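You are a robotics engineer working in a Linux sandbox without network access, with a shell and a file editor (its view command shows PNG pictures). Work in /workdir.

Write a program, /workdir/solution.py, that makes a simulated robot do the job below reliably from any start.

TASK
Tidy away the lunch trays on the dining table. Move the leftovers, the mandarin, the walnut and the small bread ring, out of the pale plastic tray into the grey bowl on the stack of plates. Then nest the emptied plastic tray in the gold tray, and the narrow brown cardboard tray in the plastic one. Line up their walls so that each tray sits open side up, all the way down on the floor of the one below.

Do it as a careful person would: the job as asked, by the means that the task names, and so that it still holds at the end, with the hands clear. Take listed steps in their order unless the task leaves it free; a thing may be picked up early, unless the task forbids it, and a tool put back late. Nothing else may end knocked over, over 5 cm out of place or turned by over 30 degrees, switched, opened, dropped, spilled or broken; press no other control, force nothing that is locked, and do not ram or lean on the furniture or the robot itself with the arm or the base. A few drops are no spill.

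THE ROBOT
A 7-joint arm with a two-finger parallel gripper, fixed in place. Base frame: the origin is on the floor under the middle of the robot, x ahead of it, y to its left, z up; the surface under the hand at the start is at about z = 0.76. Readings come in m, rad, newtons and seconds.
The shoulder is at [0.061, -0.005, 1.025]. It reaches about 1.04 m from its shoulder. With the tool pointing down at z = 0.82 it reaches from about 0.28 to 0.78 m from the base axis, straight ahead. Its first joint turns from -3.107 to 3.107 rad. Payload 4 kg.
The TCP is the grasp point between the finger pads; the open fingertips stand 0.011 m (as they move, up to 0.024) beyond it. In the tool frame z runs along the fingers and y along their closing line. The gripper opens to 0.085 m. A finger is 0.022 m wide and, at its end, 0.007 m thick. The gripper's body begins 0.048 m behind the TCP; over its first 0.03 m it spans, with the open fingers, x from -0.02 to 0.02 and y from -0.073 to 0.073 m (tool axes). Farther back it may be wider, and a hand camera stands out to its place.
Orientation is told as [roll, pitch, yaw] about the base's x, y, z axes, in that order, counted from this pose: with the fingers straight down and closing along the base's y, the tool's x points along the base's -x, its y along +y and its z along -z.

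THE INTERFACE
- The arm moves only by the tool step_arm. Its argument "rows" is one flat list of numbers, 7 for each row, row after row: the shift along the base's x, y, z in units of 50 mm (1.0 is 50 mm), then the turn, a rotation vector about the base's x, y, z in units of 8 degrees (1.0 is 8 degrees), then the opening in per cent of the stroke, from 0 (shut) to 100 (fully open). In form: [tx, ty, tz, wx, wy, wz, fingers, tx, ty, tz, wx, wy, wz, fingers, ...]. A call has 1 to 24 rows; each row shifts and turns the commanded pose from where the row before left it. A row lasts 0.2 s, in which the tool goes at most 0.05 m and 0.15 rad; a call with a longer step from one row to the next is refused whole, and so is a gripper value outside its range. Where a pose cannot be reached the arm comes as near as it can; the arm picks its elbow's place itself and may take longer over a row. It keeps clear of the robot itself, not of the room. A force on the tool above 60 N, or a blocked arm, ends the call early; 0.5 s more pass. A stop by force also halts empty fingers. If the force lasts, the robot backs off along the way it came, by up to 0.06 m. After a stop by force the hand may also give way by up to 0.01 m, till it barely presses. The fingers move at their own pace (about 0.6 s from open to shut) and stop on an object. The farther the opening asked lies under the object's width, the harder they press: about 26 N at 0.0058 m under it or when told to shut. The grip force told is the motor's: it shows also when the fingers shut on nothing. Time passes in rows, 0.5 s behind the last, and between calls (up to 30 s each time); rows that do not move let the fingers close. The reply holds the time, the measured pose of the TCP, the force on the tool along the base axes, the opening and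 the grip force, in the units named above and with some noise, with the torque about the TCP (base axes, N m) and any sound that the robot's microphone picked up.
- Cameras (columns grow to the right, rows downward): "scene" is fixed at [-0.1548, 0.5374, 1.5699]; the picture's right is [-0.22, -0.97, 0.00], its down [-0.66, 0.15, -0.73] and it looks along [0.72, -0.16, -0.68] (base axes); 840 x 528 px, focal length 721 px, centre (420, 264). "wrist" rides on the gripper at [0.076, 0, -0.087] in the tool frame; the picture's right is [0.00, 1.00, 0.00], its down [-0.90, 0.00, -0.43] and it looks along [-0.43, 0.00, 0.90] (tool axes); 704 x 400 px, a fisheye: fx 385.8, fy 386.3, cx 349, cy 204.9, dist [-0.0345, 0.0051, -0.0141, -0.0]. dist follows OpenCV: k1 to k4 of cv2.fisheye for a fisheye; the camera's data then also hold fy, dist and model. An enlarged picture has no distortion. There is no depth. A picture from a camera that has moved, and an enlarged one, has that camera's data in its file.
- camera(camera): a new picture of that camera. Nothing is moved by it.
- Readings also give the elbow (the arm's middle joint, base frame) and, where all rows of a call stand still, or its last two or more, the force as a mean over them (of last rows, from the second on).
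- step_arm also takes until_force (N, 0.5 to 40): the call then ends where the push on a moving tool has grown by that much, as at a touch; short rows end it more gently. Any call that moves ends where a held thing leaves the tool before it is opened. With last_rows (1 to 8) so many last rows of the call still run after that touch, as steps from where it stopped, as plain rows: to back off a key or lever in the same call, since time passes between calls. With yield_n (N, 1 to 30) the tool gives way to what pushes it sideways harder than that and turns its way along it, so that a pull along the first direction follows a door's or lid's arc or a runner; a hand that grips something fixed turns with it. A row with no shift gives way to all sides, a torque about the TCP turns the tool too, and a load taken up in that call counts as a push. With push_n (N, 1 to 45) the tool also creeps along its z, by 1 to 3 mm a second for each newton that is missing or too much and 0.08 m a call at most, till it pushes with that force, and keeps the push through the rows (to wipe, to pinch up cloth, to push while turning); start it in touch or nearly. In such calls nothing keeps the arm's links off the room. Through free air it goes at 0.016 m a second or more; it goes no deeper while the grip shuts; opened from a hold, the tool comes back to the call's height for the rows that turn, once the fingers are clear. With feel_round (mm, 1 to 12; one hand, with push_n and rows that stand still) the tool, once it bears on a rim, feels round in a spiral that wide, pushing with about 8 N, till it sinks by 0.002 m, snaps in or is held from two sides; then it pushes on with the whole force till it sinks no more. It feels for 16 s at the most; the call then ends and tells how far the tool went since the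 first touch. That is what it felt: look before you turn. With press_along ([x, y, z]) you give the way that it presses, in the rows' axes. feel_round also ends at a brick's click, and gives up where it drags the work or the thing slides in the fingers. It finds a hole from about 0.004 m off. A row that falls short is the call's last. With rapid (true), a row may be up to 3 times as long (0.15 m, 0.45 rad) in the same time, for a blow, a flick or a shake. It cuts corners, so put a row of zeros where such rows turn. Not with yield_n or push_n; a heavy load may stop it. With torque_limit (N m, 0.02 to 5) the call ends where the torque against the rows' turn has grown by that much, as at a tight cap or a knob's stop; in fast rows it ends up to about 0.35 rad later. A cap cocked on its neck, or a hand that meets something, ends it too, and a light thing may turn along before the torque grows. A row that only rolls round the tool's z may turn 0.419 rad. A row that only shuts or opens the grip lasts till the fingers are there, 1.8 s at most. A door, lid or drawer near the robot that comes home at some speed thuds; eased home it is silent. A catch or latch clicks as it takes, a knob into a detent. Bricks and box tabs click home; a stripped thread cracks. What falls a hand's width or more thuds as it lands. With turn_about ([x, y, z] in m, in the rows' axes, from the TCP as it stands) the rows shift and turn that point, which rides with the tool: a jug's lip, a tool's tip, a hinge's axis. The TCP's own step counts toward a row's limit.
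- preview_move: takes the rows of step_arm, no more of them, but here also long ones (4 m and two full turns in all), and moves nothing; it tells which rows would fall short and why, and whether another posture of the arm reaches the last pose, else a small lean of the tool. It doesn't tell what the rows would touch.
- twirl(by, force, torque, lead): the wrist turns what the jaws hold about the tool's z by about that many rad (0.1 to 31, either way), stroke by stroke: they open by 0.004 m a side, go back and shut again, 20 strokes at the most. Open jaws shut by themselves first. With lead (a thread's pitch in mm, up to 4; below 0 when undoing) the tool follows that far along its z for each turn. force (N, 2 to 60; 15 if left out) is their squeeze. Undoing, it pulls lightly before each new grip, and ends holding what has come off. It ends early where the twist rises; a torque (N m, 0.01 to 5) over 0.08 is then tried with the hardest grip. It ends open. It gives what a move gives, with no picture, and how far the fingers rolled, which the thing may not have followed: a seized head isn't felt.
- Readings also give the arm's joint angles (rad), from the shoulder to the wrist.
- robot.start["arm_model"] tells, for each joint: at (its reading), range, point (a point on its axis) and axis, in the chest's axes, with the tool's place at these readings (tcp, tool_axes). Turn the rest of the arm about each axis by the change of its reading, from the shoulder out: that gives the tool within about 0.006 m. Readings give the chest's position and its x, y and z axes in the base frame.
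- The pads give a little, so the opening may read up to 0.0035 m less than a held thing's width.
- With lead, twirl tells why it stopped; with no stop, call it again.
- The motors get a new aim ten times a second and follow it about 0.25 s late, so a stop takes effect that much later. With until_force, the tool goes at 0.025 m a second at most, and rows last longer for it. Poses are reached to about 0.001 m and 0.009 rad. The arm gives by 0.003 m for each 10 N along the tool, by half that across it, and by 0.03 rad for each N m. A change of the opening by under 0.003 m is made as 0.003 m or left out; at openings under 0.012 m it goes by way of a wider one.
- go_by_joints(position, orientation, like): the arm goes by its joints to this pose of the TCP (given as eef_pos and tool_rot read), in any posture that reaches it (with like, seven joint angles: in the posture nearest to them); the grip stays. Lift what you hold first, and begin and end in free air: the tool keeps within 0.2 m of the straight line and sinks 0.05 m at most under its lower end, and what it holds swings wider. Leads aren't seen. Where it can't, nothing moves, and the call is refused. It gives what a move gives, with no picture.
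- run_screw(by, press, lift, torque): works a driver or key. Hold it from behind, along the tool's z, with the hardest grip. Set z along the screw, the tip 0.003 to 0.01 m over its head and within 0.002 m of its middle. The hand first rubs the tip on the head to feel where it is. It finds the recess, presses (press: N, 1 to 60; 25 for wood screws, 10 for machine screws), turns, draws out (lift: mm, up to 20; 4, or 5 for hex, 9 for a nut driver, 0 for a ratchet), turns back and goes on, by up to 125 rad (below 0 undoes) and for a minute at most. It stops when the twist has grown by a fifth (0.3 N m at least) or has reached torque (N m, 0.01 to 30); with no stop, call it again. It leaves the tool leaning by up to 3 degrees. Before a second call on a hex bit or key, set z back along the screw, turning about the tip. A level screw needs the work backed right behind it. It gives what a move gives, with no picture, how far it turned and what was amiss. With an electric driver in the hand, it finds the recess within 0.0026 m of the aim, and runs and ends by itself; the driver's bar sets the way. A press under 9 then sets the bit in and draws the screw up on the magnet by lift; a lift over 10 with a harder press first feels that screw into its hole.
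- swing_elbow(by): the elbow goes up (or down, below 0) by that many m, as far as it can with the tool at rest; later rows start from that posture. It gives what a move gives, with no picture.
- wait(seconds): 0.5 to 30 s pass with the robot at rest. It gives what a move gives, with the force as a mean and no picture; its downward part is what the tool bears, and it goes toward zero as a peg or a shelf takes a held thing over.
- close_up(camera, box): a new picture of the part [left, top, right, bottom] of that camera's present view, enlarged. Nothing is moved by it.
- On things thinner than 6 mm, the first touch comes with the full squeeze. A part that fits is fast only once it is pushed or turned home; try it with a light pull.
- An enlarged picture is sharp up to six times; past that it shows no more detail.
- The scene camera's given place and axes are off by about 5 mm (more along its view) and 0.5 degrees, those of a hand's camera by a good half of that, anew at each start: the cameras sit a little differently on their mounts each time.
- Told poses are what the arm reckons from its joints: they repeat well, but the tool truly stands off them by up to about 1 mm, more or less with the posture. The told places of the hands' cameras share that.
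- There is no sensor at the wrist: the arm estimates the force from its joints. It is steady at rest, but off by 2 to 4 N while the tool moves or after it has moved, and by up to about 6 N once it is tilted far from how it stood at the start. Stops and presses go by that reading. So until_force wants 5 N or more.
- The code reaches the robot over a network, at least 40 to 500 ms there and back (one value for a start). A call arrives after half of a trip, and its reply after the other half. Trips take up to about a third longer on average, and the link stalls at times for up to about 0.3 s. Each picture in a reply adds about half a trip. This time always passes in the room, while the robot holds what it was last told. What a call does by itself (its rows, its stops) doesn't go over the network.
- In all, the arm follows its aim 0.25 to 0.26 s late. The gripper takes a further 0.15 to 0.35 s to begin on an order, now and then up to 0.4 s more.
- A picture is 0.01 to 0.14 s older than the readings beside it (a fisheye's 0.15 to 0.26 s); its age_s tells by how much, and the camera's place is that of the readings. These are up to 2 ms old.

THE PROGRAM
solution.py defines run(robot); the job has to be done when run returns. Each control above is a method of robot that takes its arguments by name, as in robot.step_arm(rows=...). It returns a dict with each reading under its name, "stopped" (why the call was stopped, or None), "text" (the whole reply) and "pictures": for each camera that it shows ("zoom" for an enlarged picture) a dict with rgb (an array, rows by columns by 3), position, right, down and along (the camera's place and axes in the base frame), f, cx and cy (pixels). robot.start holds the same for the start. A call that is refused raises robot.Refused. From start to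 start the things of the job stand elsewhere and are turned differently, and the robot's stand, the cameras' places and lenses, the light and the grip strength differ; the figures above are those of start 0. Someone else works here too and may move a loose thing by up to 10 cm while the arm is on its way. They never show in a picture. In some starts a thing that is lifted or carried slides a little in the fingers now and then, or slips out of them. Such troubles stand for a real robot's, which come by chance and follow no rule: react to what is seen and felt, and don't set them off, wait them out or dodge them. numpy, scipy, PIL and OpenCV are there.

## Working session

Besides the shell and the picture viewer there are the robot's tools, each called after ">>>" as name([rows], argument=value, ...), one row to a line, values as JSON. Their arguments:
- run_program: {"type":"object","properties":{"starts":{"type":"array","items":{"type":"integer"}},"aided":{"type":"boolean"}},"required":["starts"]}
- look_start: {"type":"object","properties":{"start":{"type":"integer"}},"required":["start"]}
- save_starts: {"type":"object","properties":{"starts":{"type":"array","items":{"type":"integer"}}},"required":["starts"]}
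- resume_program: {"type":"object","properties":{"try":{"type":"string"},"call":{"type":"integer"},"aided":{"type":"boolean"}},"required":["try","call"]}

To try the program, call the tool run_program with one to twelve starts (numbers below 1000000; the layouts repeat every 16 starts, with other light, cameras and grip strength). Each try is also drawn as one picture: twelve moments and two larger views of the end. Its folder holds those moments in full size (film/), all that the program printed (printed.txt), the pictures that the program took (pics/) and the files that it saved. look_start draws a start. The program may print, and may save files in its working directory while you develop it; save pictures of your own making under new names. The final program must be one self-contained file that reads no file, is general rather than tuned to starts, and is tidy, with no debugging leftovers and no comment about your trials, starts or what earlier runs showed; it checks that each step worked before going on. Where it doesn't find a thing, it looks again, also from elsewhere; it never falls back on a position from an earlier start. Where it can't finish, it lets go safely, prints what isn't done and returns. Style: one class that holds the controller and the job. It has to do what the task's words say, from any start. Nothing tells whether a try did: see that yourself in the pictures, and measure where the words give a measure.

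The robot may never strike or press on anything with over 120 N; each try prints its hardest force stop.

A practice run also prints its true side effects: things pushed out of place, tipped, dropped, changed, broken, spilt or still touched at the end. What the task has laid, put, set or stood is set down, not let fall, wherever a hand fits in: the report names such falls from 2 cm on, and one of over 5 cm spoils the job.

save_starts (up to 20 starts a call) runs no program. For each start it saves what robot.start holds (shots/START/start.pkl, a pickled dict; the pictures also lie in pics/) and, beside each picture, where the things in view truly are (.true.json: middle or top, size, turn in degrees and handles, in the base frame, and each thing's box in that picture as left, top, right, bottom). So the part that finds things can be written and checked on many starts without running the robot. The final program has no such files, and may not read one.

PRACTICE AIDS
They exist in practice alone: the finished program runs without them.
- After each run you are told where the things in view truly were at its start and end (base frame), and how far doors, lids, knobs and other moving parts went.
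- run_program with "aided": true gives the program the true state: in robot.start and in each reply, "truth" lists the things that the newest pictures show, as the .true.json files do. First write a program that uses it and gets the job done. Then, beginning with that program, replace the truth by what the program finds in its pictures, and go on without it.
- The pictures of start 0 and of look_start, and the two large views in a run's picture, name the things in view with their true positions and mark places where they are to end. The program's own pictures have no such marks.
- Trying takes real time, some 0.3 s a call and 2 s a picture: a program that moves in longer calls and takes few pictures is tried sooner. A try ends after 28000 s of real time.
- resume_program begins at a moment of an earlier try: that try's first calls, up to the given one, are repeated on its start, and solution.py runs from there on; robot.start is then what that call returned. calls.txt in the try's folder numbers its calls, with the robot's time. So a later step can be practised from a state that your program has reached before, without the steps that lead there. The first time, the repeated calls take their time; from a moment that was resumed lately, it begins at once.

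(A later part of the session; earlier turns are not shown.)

```bash
cd /workdir; for r in 007_start8 008_start14 009_start1 010_start6 011_start8 012_start1; do echo == $r; grep -v '^ *$' runs/$r/printed.txt | grep -v '^joints\|^move.*0\.[01] *$' | sed -E 's/\[[^]]*\] err.* F / F /' | cut -c1-150 | head -42; done | head -190; tail -32 solution.py
```

```text
== 007_start8
start 66.1 0.7905 0.0309 41.1  [[0.597, 0.359, 0.777]]
wait 67.2 0.7905 0.0309 3.4  [[0.597, 0.359, 0.777]]
wait 68.3 0.7905 0.0309 3.6  [[0.597, 0.359, 0.777]]
wait 69.4 0.7905 0.0309 3.9  [[0.597, 0.359, 0.777]]
  lift 70.0 0.7958 0.0309 4.0 stopped in row 1: the held thing left the tool; th [[0.597, 0.359, 0.783]]
    [[0.597, 0.359, 0.782]]
close 0.0293 74.9 0.7908 0.0309 4.0  [[0.598, 0.36, 0.777]]
  wait 76.0 0.7908 0.0309 3.9  [[0.598, 0.36, 0.777]]
  wait 77.1 0.7908 0.0309 3.9  [[0.598, 0.36, 0.777]]
  lift 78.5 0.8152 0.0309 4.4  [[0.598, 0.36, 0.801]]
    [[0.598, 0.36, 0.801]]
close 0.0285 82.2 0.7909 0.0309 7.4  [[0.597, 0.36, 0.777]]
  wait 83.2 0.7909 0.0309 7.6  [[0.597, 0.36, 0.777]]
  wait 84.5 0.7909 0.0309 7.6  [[0.597, 0.36, 0.777]]
  lift 85.9 0.8144 0.0309 7.6  [[0.598, 0.36, 0.801]]
    [[0.598, 0.36, 0.801]]
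close 0.0285 90.6 0.7905 0.0309 8.6  [[0.598, 0.36, 0.777]]
  wait 91.7 0.7905 0.0309 8.9  [[0.598, 0.36, 0.777]]
  wait 92.7 0.7905 0.0309 8.9  [[0.598, 0.36, 0.777]]
  lift 94.1 0.8147 0.0309 9.3  [[0.598, 0.36, 0.801]]
    [[0.598, 0.36, 0.801]]
close 0.0275 98.1 0.7903 0.0309 8.9  [[0.598, 0.361, 0.777]]
  wait 99.2 0.7903 0.0309 8.9  [[0.598, 0.36, 0.777]]
  wait 100.2 0.7903 0.0309 8.5  [[0.598, 0.36, 0.777]]
  lift 101.7 0.8149 0.0309 9.0  [[0.598, 0.361, 0.802]]
    [[0.598, 0.361, 0.802]]
close 0.0265 105.6 0.7893 0.0309 17.2  [[0.598, 0.36, 0.777]]
  wait 106.7 0.7893 0.0309 17.1  [[0.598, 0.36, 0.777]]
  wait 107.7 0.7893 0.0309 17.3  [[0.598, 0.36, 0.777]]
  lift 109.1 0.814 0.0309 17.6  [[0.598, 0.36, 0.802]]
    [[0.598, 0.36, 0.802]]
close 0.0250 113.0 0.7901 0.0309 21.3  [[0.598, 0.36, 0.777]]
  wait 114.2 0.7901 0.0309 21.9  [[0.598, 0.36, 0.777]]
  wait 115.2 0.7901 0.0309 21.9  [[0.598, 0.36, 0.777]]
  lift 116.6 0.8145 0.0309 22.1  [[0.598, 0.361, 0.801]]
    [[0.598, 0.361, 0.801]]
== 008_start14
start 42.4 0.7975 0.0643 0.1 stopped in row 1: the held thing left the tool; th [[0.621, -0.048, 0.785]]
wait 43.7 0.7978 0.0559 2.1  [[0.621, -0.048, 0.785]]
wait 44.9 0.7978 0.0559 1.9  [[0.621, -0.048, 0.785]]
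wait 46.1 0.7978 0.0559 3.0  [[0.621, -0.048, 0.785]]
wait 47.3 0.7978 0.0559 2.3  [[0.621, -0.048, 0.785]]
close 0.0543 50.2 0.7982 0.0552 6.3  [[0.621, -0.048, 0.785]]
  wait 51.4 0.797 0.0559 2.3  [[0.621, -0.048, 0.785]]
close 0.0543 54.2 0.7972 0.0559 2.3  [[0.621, -0.048, 0.785]]
  wait 55.5 0.7972 0.0559 1.9  [[0.621, -0.048, 0.785]]
close 0.0543 58.3 0.7977 0.0548 5.7  [[0.621, -0.048, 0.785]]
  wait 59.6 0.7978 0.0556 2.2  [[0.621, -0.048, 0.785]]
close 0.0543 62.4 0.798 0.0559 1.8  [[0.621, -0.048, 0.785]]
  wait 63.6 0.798 0.0559 2.3  [[0.621, -0.048, 0.785]]
close 0.0530 66.8 0.7981 0.0552 4.6  [[0.621, -0.048, 0.785]]
  wait 68.0 0.7981 0.0552 4.7  [[0.621, -0.048, 0.785]]
close 0.0530 70.7 0.7979 0.0552 4.5  [[0.621, -0.048, 0.785]]
  wait 71.9 0.7979 0.0552 4.7  [[0.621, -0.048, 0.785]]
close 0.0530 74.9 0.7982 0.0552 4.8  [[0.621, -0.048, 0.785]]
  wait 76.1 0.7982 0.0552 5.0  [[0.621, -0.048, 0.785]]
close 0.0520 78.4 0.7983 0.0548 6.9  [[0.621, -0.048, 0.785]]
  wait 79.7 0.7983 0.0548 7.4  [[0.621, -0.048, 0.785]]
close 0.0520 82.9 0.7979 0.0548 6.8  [[0.621, -0.048, 0.785]]
  wait 84.1 0.7979 0.0548 6.8  [[0.621, -0.048, 0.785]]
close 0.0520 87.8 0.7983 0.0548 5.8  [[0.621, -0.048, 0.785]]
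  wait 89.0 0.7983 0.0548 5.8  [[0.621, -0.048, 0.785]]
== 009_start1
start 36.8 0.8019 0.0555 5.1  [[0.545, 0.407, 0.785]]
wait 37.8 0.8014 0.0611 0.0  [[0.545, 0.407, 0.785]]
wait 38.9 0.8018 0.0561 2.6  [[0.545, 0.407, 0.785]]
wait 40.0 0.8018 0.0561 2.9  [[0.545, 0.407, 0.785]]
wait 41.0 0.8018 0.0561 2.7  [[0.545, 0.407, 0.785]]
close 0.0543 43.6 0.8019 0.0561 2.7  [[0.545, 0.407, 0.785]]
  wait 44.7 0.8019 0.0561 2.7  [[0.545, 0.407, 0.785]]
close 0.0543 47.0 0.8021 0.0561 2.3  [[0.544, 0.407, 0.785]]
  wait 48.1 0.8021 0.0561 2.0  [[0.545, 0.407, 0.785]]
close 0.0543 50.3 0.8013 0.0561 2.6  [[0.545, 0.407, 0.785]]
  wait 51.4 0.8013 0.0561 2.1  [[0.545, 0.407, 0.785]]
close 0.0543 53.8 0.8012 0.0561 2.2  [[0.545, 0.407, 0.785]]
  wait 54.9 0.8012 0.0561 2.3  [[0.545, 0.407, 0.785]]
close 0.0530 56.9 0.8014 0.0552 4.1  [[0.545, 0.407, 0.785]]
  wait 58.0 0.8014 0.0552 4.6  [[0.545, 0.407, 0.785]]
close 0.0530 60.4 0.802 0.0552 5.0  [[0.545, 0.407, 0.785]]
  wait 61.5 0.802 0.0552 4.5  [[0.545, 0.407, 0.785]]
close 0.0530 63.9 0.8014 0.0552 3.9  [[0.545, 0.407, 0.785]]
  wait 65.0 0.8014 0.0552 4.5  [[0.545, 0.407, 0.785]]
close 0.0520 67.0 0.8015 0.0552 5.8  [[0.545, 0.407, 0.785]]
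  wait 68.1 0.8015 0.0552 5.1  [[0.545, 0.407, 0.785]]
close 0.0520 70.6 0.8019 0.0552 5.4  [[0.545, 0.407, 0.785]]
  wait 71.6 0.8019 0.0552 5.6  [[0.545, 0.407, 0.785]]
close 0.0520 73.2 0.8019 0.0552 5.2  [[0.545, 0.407, 0.785]]
  wait 74.2 0.8019 0.0552 5.3  [[0.545, 0.407, 0.785]]
== 010_start6
2.0: 4.2/4.1 (1.4s) | 2.0: 3.7/4.0 (1.7s) | 2.0: 4.1/3.9 (1.4s) | 2.0: 4.0/3.9 (1.4s) | 2.0: 3.7/4.5 (1.2s) | 2.0: 4.3/4.2 (1.5s) | 
2.4: 3.7/4.3 (1.4s) | 2.4: 3.8/4.1 (1.4s) | 2.4: 4.2/4.2 (1.5s) | 2.4: 4.4/3.9 (1.4s) | 2.4: 3.9/3.7 (1.2s) | 2.4: 3.9/4.1 (1.3s) | 
2.8: 6.1/6.0 (1.2s) | 2.8: 5.9/5.8 (1.3s) | 2.8: 6.3/6.3 (1.4s) | 2.8: 6.5/5.9 (1.4s) | 2.8: 6.1/5.7 (1.2s) | 2.8: 6.1/6.5 (1.2s) | 
3.2: 6.3/5.6 (1.4s) | 3.2: 6.3/5.4 (1.4s) | 3.2: 5.8/6.3 (1.4s) | 3.2: 6.5/6.0 (1.5s) | 3.2: 6.2/6.6 (1.4s) | 3.2: 6.4/5.4 (1.2s) | 
3.6: 6.5/5.7 (1.5s) | 4.0: 8.6/8.5 (1.3s) | 4.4: 8.8/8.0 (1.4s) | 4.8: 10.4/10.6 (1.4s) | 5.2: 10.5/10.4 (1.4s) | 5.6: 10.0/10.4 (1.9s) | 6.0: 12.6/12
== 011_start8
2.0: 6.2/6.0 (1.2s) | 2.0: 8.1/8.6 (1.2s) | 2.0: 8.8/8.3 (1.2s) | 2.0: 8.9/8.8 (1.2s) | 2.0: 9.0/9.0 (1.2s) | 2.0: 9.0/8.7 (1.2s) | 
2.4: 8.5/8.7 (1.2s) | 2.4: 9.0/8.2 (1.2s) | 2.4: 8.5/9.2 (1.2s) | 2.4: 9.4/9.0 (1.2s) | 2.4: 9.0/8.6 (1.0s) | 2.4: 8.7/9.4 (0.9s) | 
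2.8: 13.0/12.2 (1.0s) | 2.8: 13.4/12.6 (1.2s) | 2.8: 13.3/13.3 (1.2s) | 2.8: 13.3/13.0 (1.0s) | 2.8: 12.4/13.1 (1.1s) | 2.8: 13.0/12.9 (1.0s) | 
3.2: 12.8/13.7 (1.0s) | 3.2: 13.4/13.8 (1.3s) | 3.2: 13.4/12.9 (1.2s) | 3.2: 13.2/13.4 (0.9s) | 3.2: 13.1/13.3 (1.2s) | 3.2: 12.5/12.9 (1.2s) | 
3.6: 17.5/16.9 (1.2s) | 4.0: 17.1/16.9 (1.2s) | 4.4: 0.8/0.1 (1.2s) gap 0.0332 | BROKE
== 012_start1
2.0: 0.0/0.1 (1.2s) gap 0.0369 | BROKE
def run(robot):
    def g(w): return robot.step_arm(rows=[0,0,0,0,0,0,w/0.085*100])
    def trial(u):
        w=0.0388-u/1000
        r0=g(0.044); r=g(w); r2=robot.wait(seconds=0.5)
        print('%.1f: %.1f/%.1f (%.1fs)%s'%(u,r['gripper_force'],r2['gripper_force'],r['t']-r0['t'],'' if abs(r2['finger_gap']-0.0388)<0.0004 else ' gap %s'%r2['finger_gap']),end=' | ')
        return r2['finger_gap']>0.0375
    for u in (2.0,2.4,2.8,3.2):
        for k in range(6):
            if not trial(u): print('BROKE'); return
        print()
    for k in range(12):
        if not trial(3.6+0.4*k): print('BROKE'); return
```

```bash
cd /workdir; tail -8 runs/012_start1/calls.txt | cut -c1-220; tail -5 runs/011_start8/calls.txt | cut -c1-220; ls runs/012_start1 runs/012_start1/film; for s in 1 5 6 8 12 14; do echo start $s; grep -o 'gap [0-9.]* [0-9.]*.*' runs/006_start$s/printed.txt | awk '{printf "%s/%s%s ", $2*1000,$3,($4=="stopped"?"!":"")}' | tr ' ' '\n' | uniq | tr '\n' ' ' | cut -c1-900; echo; done
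```

```text
67 85.2 s camera
68 86.2 s step_arm
69 86.2 s camera
70 87.2 s step_arm
71 88.6 s step_arm
72 89.8 s step_arm
73 91.0 s step_arm
74 92.0 s wait
150 174.8 s step_arm
151 175.9 s wait
152 177.1 s step_arm
153 178.3 s step_arm
154 179.4 s wait
runs/012_start1:
calls.txt
film
film.png
printed.txt
solution.py

runs/012_start1/film:
00_34s.png
01_40s.png
02_45s.png
03_51s.png
04_58s.png
05_64s.png
06_64s.png
07_70s.png
08_75s.png
09_81s.png
10_87s.png
11_92s.png
start 1
85.3/0.0 85.3/0.1 85.3/0.0 85.3/0.1 63.9/0.1 63.9/0.0 63.9/0.1! 59.2/0.0 56.1/1.6 58.9/0.0 55.5/5.2 61.1/2.6! 53.9/0.1 53.9/0.0 53.9/0.1 66/0.0 66/0.1 45.3/0.0 45.3/0.2 45.3/0.0 34.1/0.0 30.7/1.0 33.5/0.0 30.7/8.3 30.7/1.9 30.7/21.1 30.7/22.1 30.7/21.3 30.4/0.1! 40.9/0.2 40.9/0.1 52.7/0.1 52.7/0.0 42.8/0.0 38.7/0.2 41.8/0.1 38.7/4.2 38.7/4.9 38.7/3.6 38.7/3.8 38.7/4.0 38.7/4.4 48.7/0.1 48.7/0.0 48.7/0.1 25.7/0.1 4/18.4 4/19.0 4/19.2 4/18.7 4/18.8 11.5/0.0 12.1/0.1 84.9/0.0 84.9/0.1 26.4/0.1 26.4/0.0 26.4/0.2 4/18.4 4/18.1 4.3/18.5 5.9/20.6 8.4/22.3 8.7/22.0 8.7/21.8 8.4/21.1! 12.1/0.0 12.1/0.1 85.3/0.1 

start 5
85.2/0.2 85.2/0.0 85.2/0.1 85.2/0.0 64.3/0.1 64.3/0.0 59.3/0.1 55.9/1.1 58.8/0.1 55.7/2.0 58.3/0.1 55.2/4.3 55.2/4.0 55.2/4.4 55.2/4.0 55.2/4.2 66.5/0.1 45.6/0.1 45.6/0.0 45.6/0.1 34.3/0.0 30.7/0.4 33.6/0.1 30.7/0.1 32.4/0.0 30.7/6.4 30.7/6.1 30.7/6.2 30.7/5.9 30.7/6.2 41.3/0.0 53.3/0.0 52.8/0.1 53.3/0.1 52.8/0.0 42/0.1 38.9/2.2 41.5/0.0 38.9/4.3 38.9/3.9 38.9/4.0 38.9/4.3 38.9/4.5 48.7/0.1 48.7/0.2 48.7/0.1 25.7/0.0 25.7/0.1 4.1/31.2 4.1/31.3 4.1/30.9 4.1/32.1 12/0.1 84.7/0.1 84.7/0.3 26.4/0.2 26.4/0.0 4.1/31.1 4.1/31.4 4.1/30.4 4.1/31.1 4.1/30.9 4.1/31.0 4.1/31.1 12/0.1 85.2/0.0 

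start 6
85.2/0.1 85.2/0.0 85.2/0.1 64/0.0 64/0.1 64/0.0 59.2/0.1 55.9/1.4 58.8/0.1 55.9/1.7 55.9/1.9 55.6/4.4 55.6/4.2 55.6/4.1 55.6/4.4 55.6/4.5 55.6/4.2 66/0.0 66/0.1 44.9/0.0 44.9/0.1 33.6/0.1 30.7/1.6 33.6/0.0 30.7/2.3 33.6/0.2 30.7/3.8 30.7/3.2 30.7/5.8 30.7/5.4 30.7/6.0 30.7/6.2 30.7/10.2 30.7/9.9 30.7/10.1 30.7/10.0 30.7/9.5 30.7/10.1 40.8/0.1 40.8/0.0 52.8/0.0 52.8/0.1 52.8/0.2 42.8/0.0 38.9/1.1 42/0.0 38.9/8.0 38.9/2.1 38.9/2.2 38.9/2.8 38.9/2.9 48.8/0.1 48.8/0.0 26/0.1 26/0.0 4/18.0 4/17.6 4/17.5 4/17.2 4/18.1! 12/0.1 12/0.2 85.2/0.0 85.2/0.1 26/0.0 26/0.1 4/17.4 4/17.3 4/17.4 4/16.9 4/17.7 4/17.2 4/17.4 4/17.7 12/0.0 12/0.1 85.2/0.1 

start 8
85.3/0.0 85.3/0.1 85.3/0.0 85.3/0.2 64.5/0.0 64.5/0.1 64.5/0.0 64.9/1.4 60.1/1.7 56.1/3.0 58.8/0.0 55.6/1.9 58.4/0.1 55.2/4.9 55.2/5.2 55.2/5.0 55.2/4.6 55.2/4.8 55.2/4.5 66.4/0.0 66.4/0.1 45.1/0.0 34.4/0.1 30.9/0.8 33.6/0.1 30.9/41.3 29.2/0.0! 29.2/0.2 29.2/0.0 29.2/0.1 41.2/0.0 41.2/0.1 53.1/0.0 53.1/0.1 53.1/0.0 53.1/0.1 42.4/0.1 38.9/2.2 42/0.0 38.9/5.2 38.9/5.5 38.9/5.2 38.9/4.5 38.9/5.4 38.9/5.3 48.7/0.2 48.7/0.1 48.7/0.0 25.6/0.1 4/41.4 4/41.2 4/41.7 12/0.1 85.3/0.1 26/0.1 26/0.0 4/40.5 4/41.1 4/40.6 4/40.8 4/40.9! 4/41.1 4.4/40.6 4/40.3! 12/0.1 12/0.0 85.3/0.0 

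start 12
85.1/0.1 85.1/0.2 85.1/0.1 85.1/0.0 85.1/0.1 64/0.1 64.3/0.1 64/0.1 64/0.0 59.2/0.1 56/2.1 58.9/0.0 55.7/2.8 58.2/0.0 55/5.3 55/4.6 55/5.1 55/5.2 55/4.8 55/5.0 66.6/0.0 66.6/0.1 45.4/0.1 45.4/0.0 45.4/0.3 34.6/0.1 30.7/0.5 33.6/0.0 30.7/14.9 29.4/0.5! 29.4/0.0 29.4/0.1 29.4/0.0 41.6/0.0 41.6/0.1 53.8/0.1 53.8/0.0 53.8/0.1 42.2/0.1 39/1.5 41.9/0.1 38.7/4.7 38.7/4.9 38.7/4.8 38.7/4.9 38.7/5.2 38.7/4.8 48.6/0.1 25.6/0.0 25.6/0.1 3.8/38.3 3.8/37.9 3.8/38.5 3.8/38.4 12.2/0.1 12.2/0.0 85.1/0.1 85.1/0.0 85.1/0.1 25.9/0.0 3.8/38.0 3.8/37.9 3.8/37.6 3.8/37.9! 3.8/37.6 3.8/37.7 3.8/38.1! 12.2/0.2 84.8/0.1 

start 14
85.2/0.0 85.2/0.1 85.2/0.2 85.2/0.0 64/0.1 64/0.0 59.2/0.1 55.9/1.6 58.8/0.1 64.3/0.1! 58.3/0.0 55.2/4.1 55.2/4.0 55.2/4.7 55.2/4.0 55.2/4.2 55.2/4.0 66.8/0.0 44.9/0.0 44.4/0.0 34.3/0.2 30.7/0.5 33.6/0.0 30.7/7.8 30.7/2.3 30.7/2.0 30.7/2.5 30.7/2.7 30.7/2.8 41.5/0.1 41.5/0.0 53.6/0.0 53.2/0.1 53.6/0.1 53.6/0.2 42.4/0.0 39.1/1.1 42/0.1 39.1/5.2 39.1/4.9 39.1/5.5 39.1/4.7 39.1/5.2 49.6/0.0 49.6/0.2 49.6/0.1 49.6/0.2 25.6/0.1 25.6/0.0 4/16.5 4/17.0 4/16.4 4/16.6 4/16.8! 12/0.0 12/0.1 84.8/0.0 26/0.1 26/0.0 26/0.1 4/16.0 4/16.7 4/16.3 4/16.6 4/16.4 4/16.3 4/16.4 12/0.1 12/0.0 85.2/0.2 
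```

View /workdir/runs/012_start1/film.png

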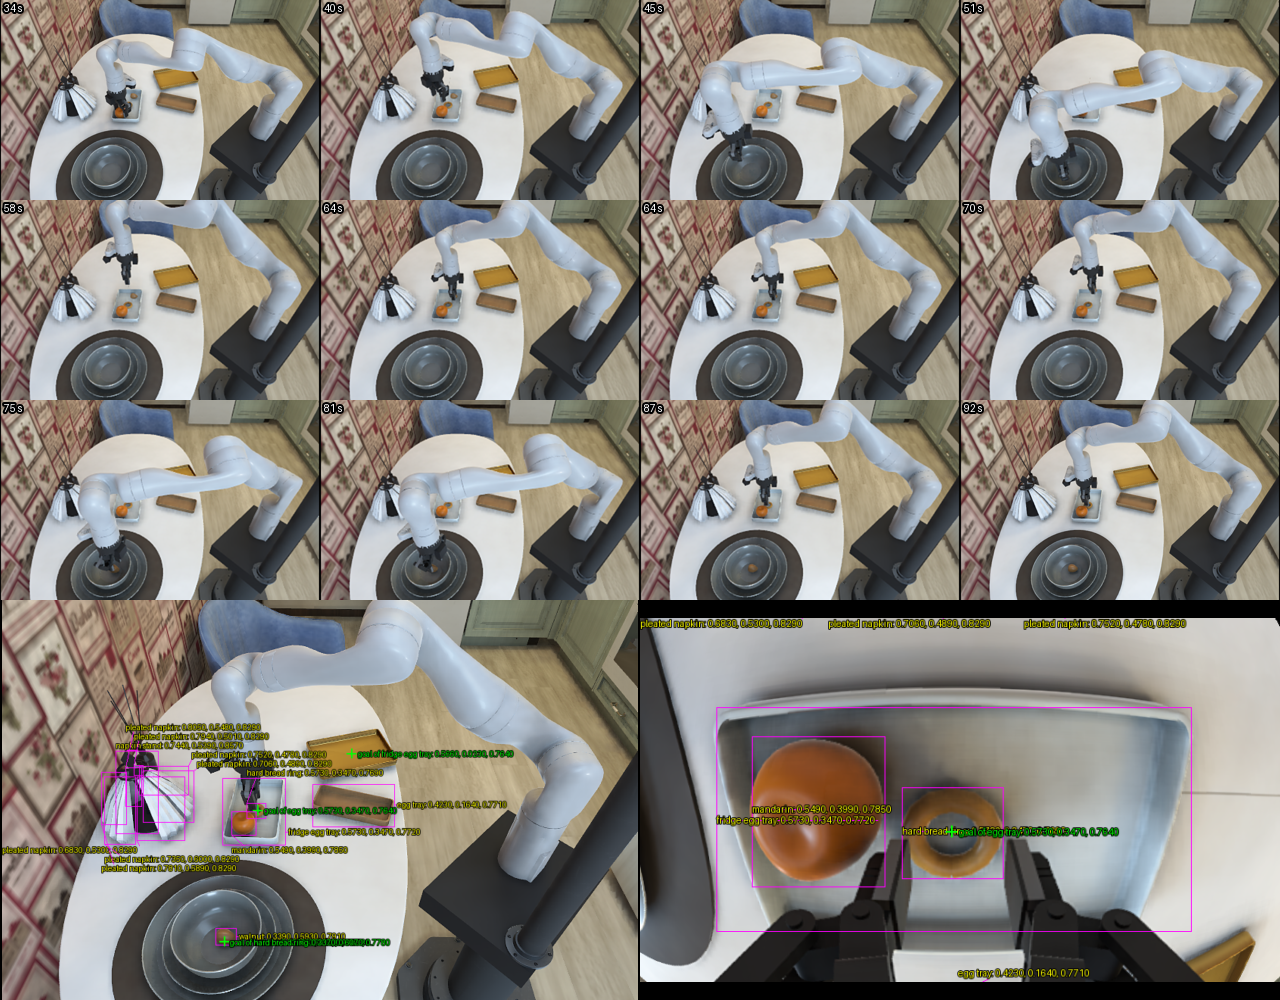

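```bash
cd /workdir; grep -v '^ *$' runs/006_start1/printed.txt | sed -E 's/ q \[[^]]*\]//' | grep -E "t=(8[2-9]|9[0-5])\." | cut -c1-170; sed -n 64,80p runs/006_start1/calls.txt | tr '\n' ';'
```

```text
move t=85.3 [0.5871 0.3611 0.889 ] err [-0.1  0.3 -0.8] [1 4 1] F [-1.6, 0.2, 0.1] gap 0.0527 0.1  
move t=86.4 [0.573  0.347  0.8282] err [ 0.1 -0.2  0. ] [0 3 1] F [-1.4, -2.3, 0.3] gap 0.0527 0.1  
move t=87.4 [0.573  0.347  0.8182] err [-0.4 -0.9 -0.4] [-3 -3  0] F [-1.0, -1.2, 0.3] gap 0.0527 0.0  
move t=89.6 [0.573  0.347  0.7882] err [-0.9  0.5  0.4] [-3 -3  0] F [0.5, 0.3, 0.4] gap 0.0527 0.0  
move t=90.9 [0.5721 0.3475 0.7886] err [ 0.3 -0.6 -0.3] [0 0 0] F [0.7, 0.3, 0.2] gap 0.0428 0.0  
move t=91.9 [0.5724 0.3469 0.7883] err [-0.1  0.   0. ] [0 0 0] F [0.6, 0.3, 0.2] gap 0.0387 0.2  
move t=93.1 [0.5723 0.3469 0.7883] err [0. 0. 0.] [0 0 0] F [0.7, 0.3, 0.1] gap 0.0418 0.1  
move t=94.3 [0.5723 0.3469 0.7883] err [0. 0. 0.] [0 0 0] F [0.7, 0.3, 0.1] gap 0.0387 4.2  
move t=95.8 [0.573  0.347  0.8282] err [0.6 0.1 0.8] [ 5  2 -2] F [-0.1, 1.4, -1.8] gap 0.0387 4.9  
64 81.5 s camera;65 81.7 s camera;66 85.3 s step_arm;67 85.4 s camera;68 86.4 s step_arm;69 86.5 s camera;70 87.4 s step_arm;71 89.6 s step_arm;72 89.7 s camera;73 90.9 s step_arm;74 91.9 s step_arm;75 93.1 s step_arm;76 94.3 s step_arm;77 94.4 s camera;78 95.8 s step_arm;79 95.9 s camera;80 97.1 s step_arm;
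```

```bash
cd /workdir; grep -v '^ *$' runs/006_start8/printed.txt | sed -E 's/ q \[[^]]*\]//' | grep -B2 -A1 "gap 0.0424" | cut -c1-150; grep -E " (9[0-9]|10[0-9])\.[0-9] s" runs/006_start8/calls.txt | tr '\n' ';'
cat > solution.py <<'E'
import numpy as np
def run(robot):
    def g(w,rz=0): return robot.step_arm(rows=[0,0,0,0,0,rz/8,w/0.085*100])
    def squeeze():
        out=[]
        for ask in (0.0430,0.0398,0.0366):
            r=g(ask); out.append('%.1f/%.1f'%(r['finger_gap']*1e3,r['gripper_force']))
            if r['finger_gap']-ask>0.0007 or r['gripper_force']>1: break
        w=r['finger_gap']
        if w-ask<0.0018:
            g(w+0.0025); r=g(w-0.0023); out.append('again %.1f/%.1f'%(r['finger_gap']*1e3,r['gripper_force']))
        for k in range(2):
            r=robot.wait(seconds=0.5); out.append('w %.1f/%.1f'%(r['finger_gap']*1e3,r['gripper_force']))
        return out,r['finger_gap']>0.0375
    a=0
    for k in range(22):
        out,ok=squeeze(); print(a,*out)
        if not ok: print('LOST'); return
        g(0.053); g(0.053,-5); a+=5
E
```

```text
move t=85.7 [0.573  0.417  0.8182] err [0.5 0.1 0.2] [0 3 7] F [0.4, 0.9, 0.6] gap 0.0531 0.0  
move t=87.8 [0.573  0.417  0.7882] err [-0.9  0.  -1.1] [-2  2 -2] F [0.1, -1.0, 0.6] gap 0.0531 0.1  
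move t=89.2 [0.5721 0.417  0.7871] err [0.1 0.1 0.5] [0 0 0] F [0.2, -0.8, 0.4] gap 0.0424 0.1  
move t=90.5 [0.5722 0.4171 0.7876] err [ 0.   0.  -0.1] [0 0 0] F [0.1, -0.7, 0.5] gap 0.0389 2.2  
76 90.5 s step_arm;77 91.8 s step_arm;78 93.8 s step_arm;79 93.9 s camera;80 95.5 s step_arm;81 95.6 s camera;82 96.9 s step_arm;83 97.0 s camera;84 100.4 s step_arm;85 100.5 s camera;86 102.1 s step_arm;87 104.1 s step_arm;88 104.2 s camera;89 104.3 s camera;90 105.6 s step_arm;91 107.0 s step_arm;92 107.1 s camera;93 107.2 s camera;
```

>>> resume_program(try="006_start8", call=74)

```text
start 8: the program ran to its end; ended at 191 s after 91 calls; force stops 0; side effects: sushka broken; fridge egg tray is still touched; picture: runs/013_start8/film.png
truly, at the start (base frame, m): mandarin middle [0.545, 0.476, 0.785], turned -135.0 degrees; laid bowl top [0.337, 0.678, 0.778], turned -135.0 degrees; walnut middle [0.597, 0.358, 0.777], turned -135.0 degrees; hard bread ring middle [0.573, 0.417, 0.769], turned -135.0 degrees; fridge egg tray middle [0.573, 0.417, 0.772], turned -135.0 degrees; key tray top [0.78, 0.268, 0.764], turned 72.0 degrees; egg tray middle [0.411, 0.209, 0.771], turned -29.0 degrees; fridge egg tray top [0.573, 0.417, 0.764], turned -135.0 degrees
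truly, at the end (base frame, m): mandarin middle [0.344, 0.697, 0.799], turned 20.0 degrees; laid bowl top [0.337, 0.678, 0.778], turned -135.0 degrees; walnut middle [0.598, 0.361, 0.777], turned -134.0 degrees; hard bread ring middle [-115.152, -129.365, -59.995], turned -130.0 degrees; fridge egg tray middle [0.573, 0.419, 0.772], turned -134.0 degrees; egg tray middle [0.411, 0.209, 0.771], turned -29.0 degrees; fridge egg tray top [0.573, 0.419, 0.764], turned -134.0 degrees; pleated napkin middle [0.706, 0.56, 0.829], turned -127.0 degrees; pleated napkin middle [0.683, 0.601, 0.829], turned -172.0 degrees; pleated napkin middle [0.752, 0.548, 0.829], turned -82.0 degrees; key tray middle [0.78, 0.268, 0.77], turned 72.0 degrees; napkin stand middle [0.744, 0.61, 0.857], turned -127.0 degrees; pleated napkin middle [0.794, 0.572, 0.829], turned -37.0 degrees; pleated napkin middle [0.735, 0.671, 0.829], turned 98.0 degrees; pleated napkin middle [0.805, 0.618, 0.829], turned 8.0 degrees; pleated napkin middle [0.782, 0.66, 0.829], turned 53.0 degrees
0 43.3/0.1 40.3/0.1 38.9/9.3 w 38.9/10.0 w 38.9/10.0
5 43.7/0.1 again 41.6/0.0 w 41.6/0.0 w 41.6/0.0
10 43.7/0.1 again 42.4/2.1 w 42.4/2.2 w 42.4/2.4
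15 43.7/0.8 again 43.7/7.4 w 43.7/6.6 w 43.7/7.5
20 44.3/3.5 again 44.3/8.2 w 44.3/8.1 w 44.3/8.1
25 44.7/7.2 again 44.7/8.8 w 44.7/8.1 w 44.7/8.7
30 44.7/5.7 again 44.7/7.9 w 44.7/8.4 w 44.7/8.6
35 44.7/5.6 again 44.7/8.6 w 44.7/7.7 w 44.7/8.6
40 44.3/2.8 again 44.3/7.8 w 44.3/7.6 w 44.3/7.7
45 43.7/2.2 again 43.7/8.1 w 43.7/8.0 w 43.7/8.0
50 43.3/0.0 42.0/7.4 w 42.0/7.2 w 42.0/7.5
55 42.8/0.0 40.3/3.0 again 38.9/14.3 w 37.6/0.1 w 37.6/0.1
60 42.8/0.1 39.7/0.2 36.7/0.1 again 34.9/0.0 w 34.9/0.0 w 34.9/0.0
LOST
```

```bash
cd /workdir; grep -B3 "gap 0.0428" runs/006_start6/printed.txt | sed -E 's/ q \[[^]]*\]//' | cut -c1-120; grep -E " (8[0-9]|9[0-9]|10[0-9])\.[0-9] s" runs/006_start6/calls.txt | tr '\n' ';'
cat > solution.py <<'E'
import numpy as np
def run(robot):
    def g(w,rz=0): return robot.step_arm(rows=[0,0,0,0,0,rz/8,w/0.085*100])
    def mv(w,steps): return robot.step_arm(rows=[v for s in steps for v in (s[0]/0.05,s[1]/0.05,s[2]/0.05,0,0,0,w/0.085*100)])
    f=lambda r:'%.1f/%.1f%s'%(r['finger_gap']*1e3,r['gripper_force'],'!' if r['stopped'] else '')
    a=0; A=0.0422
    for k in range(40):
        r=g(A); out=[f(r)]
        if r['finger_gap']>0.0438:
            r=mv(A,[(0,0,0.01)]*3); out.append(f(r))
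            r=mv(A,[(0.03,0,0),(-0.03,0,0),(0,0.03,0),(0,-0.03,0)]); out.append(f(r))
            r=mv(A,[(0,0,-0.01)]*3); out.append(f(r))
        elif k%2:
            for j in range(2): r=robot.wait(seconds=0.5); out.append('w'+f(r))
        print(a,*out,end=' | ')
        g(0.054); g(0.054,-4); a+=4
E
```

```text
move t=117.6 [ 0.6    -0.16    0.8282] err [-0.3 -0.9 -0.1] [ 4  2 -4] F [-0.2, 0.9, 1.6] gap 0.0528 0.1  
move t=119.1 [ 0.6    -0.16    0.8182] err [0.4 0.9 0.2] [-9 -2  6] F [0.7, 0.2, 1.4] gap 0.0528 0.1  
move t=121.5 [ 0.6    -0.16    0.7882] err [-0.1  0.  -0.7] [ 4  3 -4] F [1.1, 0.1, 1.5] gap 0.0528 0.2  
move t=123.4 [ 0.5999 -0.16    0.7875] err [0.  0.1 0.5] [ 0 -1  0] F [1.3, -0.3, 1.4] gap 0.0428 0.0  
50 80.4 s step_arm;51 82.0 s step_arm;52 83.2 s step_arm;53 84.7 s step_arm;54 86.0 s step_arm;55 87.0 s step_arm;56 88.5 s step_arm;57 89.5 s step_arm;58 91.1 s step_arm;59 92.1 s step_arm;60 93.6 s step_arm;61 93.9 s camera;62 95.7 s step_arm;63 96.0 s camera;64 97.8 s step_arm;65 98.1 s camera;66 102.7 s step_arm;67 103.0 s camera;68 104.8 s step_arm;69 107.0 s step_arm;70 107.4 s camera;71 107.9 s camera;72 109.4 s step_arm;
```

>>> resume_program(try="006_start8", call=74)

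```text
start 8: the program ran to its end; ended at 306 s after 193 calls; force stops 0; side effects: none; picture: runs/014_start8/film.png
truly, at the start (base frame, m): mandarin middle [0.545, 0.476, 0.785], turned -135.0 degrees; laid bowl top [0.337, 0.678, 0.778], turned -135.0 degrees; walnut middle [0.597, 0.358, 0.777], turned -135.0 degrees; hard bread ring middle [0.573, 0.417, 0.769], turned -135.0 degrees; fridge egg tray middle [0.573, 0.417, 0.772], turned -135.0 degrees; key tray top [0.78, 0.268, 0.764], turned 72.0 degrees; egg tray middle [0.411, 0.209, 0.771], turned -29.0 degrees; fridge egg tray top [0.573, 0.417, 0.764], turned -135.0 degrees
truly, at the end (base frame, m): mandarin middle [0.344, 0.697, 0.799], turned 20.0 degrees; laid bowl top [0.337, 0.678, 0.778], turned -135.0 degrees; walnut middle [0.597, 0.359, 0.777], turned -135.0 degrees; hard bread ring middle [0.571, 0.416, 0.769], turned -137.0 degrees; fridge egg tray middle [0.573, 0.417, 0.772], turned -135.0 degrees; egg tray middle [0.411, 0.209, 0.771], turned -29.0 degrees; fridge egg tray top [0.573, 0.417, 0.764], turned -135.0 degrees; pleated napkin middle [0.706, 0.56, 0.829], turned -127.0 degrees; pleated napkin middle [0.683, 0.601, 0.829], turned -172.0 degrees; pleated napkin middle [0.752, 0.548, 0.829], turned -82.0 degrees; key tray middle [0.78, 0.268, 0.77], turned 72.0 degrees; napkin stand middle [0.744, 0.61, 0.857], turned -127.0 degrees; pleated napkin middle [0.794, 0.572, 0.829], turned -37.0 degrees; pleated napkin middle [0.735, 0.671, 0.829], turned 98.0 degrees; pleated napkin middle [0.805, 0.618, 0.829], turned 8.0 degrees; pleated napkin middle [0.782, 0.66, 0.829], turned 53.0 degrees
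0 42.4/0.1 | 4 42.4/0.0 w42.4/0.1 w42.4/0.0 | 8 42.4/0.0 | 12 42.8/0.8 w42.8/2.4 w42.8/1.5 | 16 43.7/4.1 | 20 44.1/6.7 44.1/6.8 44.1/6.9 44.1/7.1 | 24 44.7/10.4 44.7/10.3 44.7/10.6 44.7/10.8 | 28 44.7/9.9 44.7/9.7 44.7/10.3 44.7/10.0 | 32 44.7/9.0 44.7/9.2 44.7/9.8 44.7/9.7 | 36 44.7/8.6 44.7/7.9 44.7/8.1 44.7/7.8 | 40 44.3/7.2 44.3/7.5 44.3/6.8 44.3/7.3 | 44 43.7/6.0 w43.7/5.6 w43.7/6.6 | 48 42.8/1.9 | 52 42.0/0.3 w42.0/0.1 w42.0/0.0 | 56 42.0/0.1 | 60 42.0/0.0 w42.0/0.1 w42.0/0.0 | 64 42.0/0.0 | 68 42.0/0.0 w42.0/0.0 w42.0/0.1 | 72 42.4/2.1 | 76 43.7/3.3 w43.7/3.5 w43.7/3.7 | 80 44.1/7.0 44.1/6.7 44.1/6.8 44.1/6.9 | 84 44.3/12.8 44.3/13.1 44.3/12.9 44.3/13.0 | 88 44.7/10.2 44.7/10.5 44.7/10.7 44.7/10.7 | 92 44.7/8.9 44.7/9.4 44.7/8.6 44.7/9.4 | 96 44.7/8.6 44.7/7.9 44.7/8.4 44.7/8.4 | 100 44.3/7.5 44.3/7.3 44.3/7.5 44.3/7.5 | 104 43.7/6.1 | 108 42.8/1.8 w42.8/1.8 w42.8/1.5 | 112 42.8/0.1 | 116 42.8/0.0 w42.8/0.1 w42.8/0.1 | 120 42.8/0.0 | 124 41.6/0.1 w41.6/0.1 w41.6/0.0 | 128 42.0/0.0 | 132 42.4/1.6 w42.4/1.6 w42.4/2.1 | 136 43.3/3.4 | 140 44.1/6.1 44.1/6.7 44.1/6.2 44.1/6.1 | 144 44.3/6.9 44.3/6.3 44.3/7.0 44.3/6.8 | 148 44.7/9.7 44.7/9.2 44.7/9.7 44.7/9.9 | 152 44.7/9.9 44.7/9.4 44.7/8.8 44.7/9.8 | 156 44.7/8.0 44.7/8.5 44.7/8.4 44.7/8.5 |
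```

```bash
cd /workdir; sed -n 14,26p runs/006_start8/calls.txt | tr '\n' ';'; grep -B3 -A1 "gap 0.0601" runs/006_start8/printed.txt | sed -E 's/ q \[[^]]*\]//' | cut -c1-120
cat > solution.py <<'E'
import numpy as np
def run(robot):
    def g(w,rz=0): return robot.step_arm(rows=[0,0,0,0,0,rz/8,w/0.085*100])
    f=lambda r:'%.1f/%.1f%s'%(r['finger_gap']*1e3,r['gripper_force'],'!' if r['stopped'] else '')
    for A in (0.053,0.053,0.052,0.052,0.052,0.051,0.051,0.050,0.049):
        g(0.062); r=g(A); out=[f(r)]
        for j in range(2): r=robot.wait(seconds=0.5); out.append('w'+f(r))
        print(A,*out,end=' | ')
    g(0.062)
E
```

```text
14 23.9 s camera;15 25.0 s step_arm;16 25.1 s camera;17 26.0 s step_arm;18 28.2 s step_arm;19 28.2 s camera;20 29.3 s step_arm;21 30.7 s step_arm;22 32.0 s step_arm;23 33.1 s step_arm;24 34.5 s step_arm;25 35.6 s step_arm;26 35.7 s camera;move t=25.0 [0.545  0.476  0.8379] err [1.  0.1 0.3] [-3 -3 -3] F [0.1, 0.0, 0.4] gap 0.0645 0.1  
move t=26.0 [0.545  0.476  0.8279] err [-0.7  0.   0. ] [ 2  4 -3] F [0.7, -0.9, 1.2] gap 0.0645 0.0  
move t=28.2 [0.545  0.476  0.7979] err [1.4 0.1 3.2] [ 5 -4  5] F [-0.2, -0.9, 6.1] gap 0.0649 1.4  
move t=29.3 [0.5464 0.4761 0.8011] err [0.6 0.2 0.9] [-2 -5 -1] F [0.9, 0.0, 7.4] gap 0.0601 1.7  
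move t=30.7 [0.547  0.4763 0.802 ] err [-0.4  0.2 -2.4] [-1  4 -1] F [1.7, 0.2, 3.4] gap 0.0561 3.0  
```

>>> resume_program(try="006_start8", call=25)

```text
start 8: the program ran to its end; ended at 79 s after 37 calls; force stops 0; side effects: none; picture: runs/015_start8/film.png
truly, at the start (base frame, m): mandarin middle [0.545, 0.476, 0.785], turned -135.0 degrees; laid bowl top [0.337, 0.678, 0.778], turned -135.0 degrees; walnut middle [0.597, 0.358, 0.777], turned -135.0 degrees; hard bread ring middle [0.573, 0.417, 0.769], turned -135.0 degrees; fridge egg tray middle [0.573, 0.417, 0.772], turned -135.0 degrees; key tray top [0.78, 0.268, 0.764], turned 72.0 degrees; egg tray middle [0.411, 0.209, 0.771], turned -29.0 degrees; fridge egg tray top [0.573, 0.417, 0.764], turned -135.0 degrees
truly, at the end (base frame, m): mandarin middle [0.545, 0.476, 0.785], turned -134.0 degrees; laid bowl top [0.337, 0.678, 0.778], turned -135.0 degrees; walnut middle [0.598, 0.359, 0.777], turned -135.0 degrees; hard bread ring middle [0.573, 0.418, 0.769], turned -135.0 degrees; fridge egg tray middle [0.574, 0.418, 0.772], turned -135.0 degrees; key tray top [0.78, 0.268, 0.764], turned 72.0 degrees; egg tray middle [0.411, 0.209, 0.771], turned -29.0 degrees; fridge egg tray top [0.574, 0.418, 0.764], turned -135.0 degrees; pleated napkin middle [0.706, 0.56, 0.829], turned -127.0 degrees; pleated napkin middle [0.683, 0.601, 0.829], turned -172.0 degrees; pleated napkin middle [0.752, 0.548, 0.829], turned -82.0 degrees; napkin stand middle [0.744, 0.61, 0.857], turned -127.0 degrees; pleated napkin middle [0.794, 0.572, 0.829], turned -37.0 degrees; pleated napkin middle [0.735, 0.671, 0.829], turned 98.0 degrees; dinner plate middle [0.35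, 0.674, 0.775], turned -135.0 degrees; side plate middle [0.347, 0.674, 0.779], turned -135.0 degrees
0.053 55.2/4.5 w55.2/4.8 w55.2/4.8 | 0.053 54.8/3.1 w55.2/5.6 w55.2/6.0 | 0.052 54.8/7.1 w54.8/7.3 w54.8/7.3 | 0.052 54.8/8.1 w54.8/7.7 w54.8/8.3 | 0.052 54.4/8.3 w54.4/8.1 w54.4/8.4 | 0.051 54.0/10.8 w54.0/11.3 w54.0/11.4 | 0.051 54.4/10.0 w54.4/10.1 w54.4/10.4 | 0.05 54.0/12.9 w54.0/12.0 w54.0/12.6 | 0.049 53.6/16.0 w53.6/16.1 w53.6/16.1 |
```

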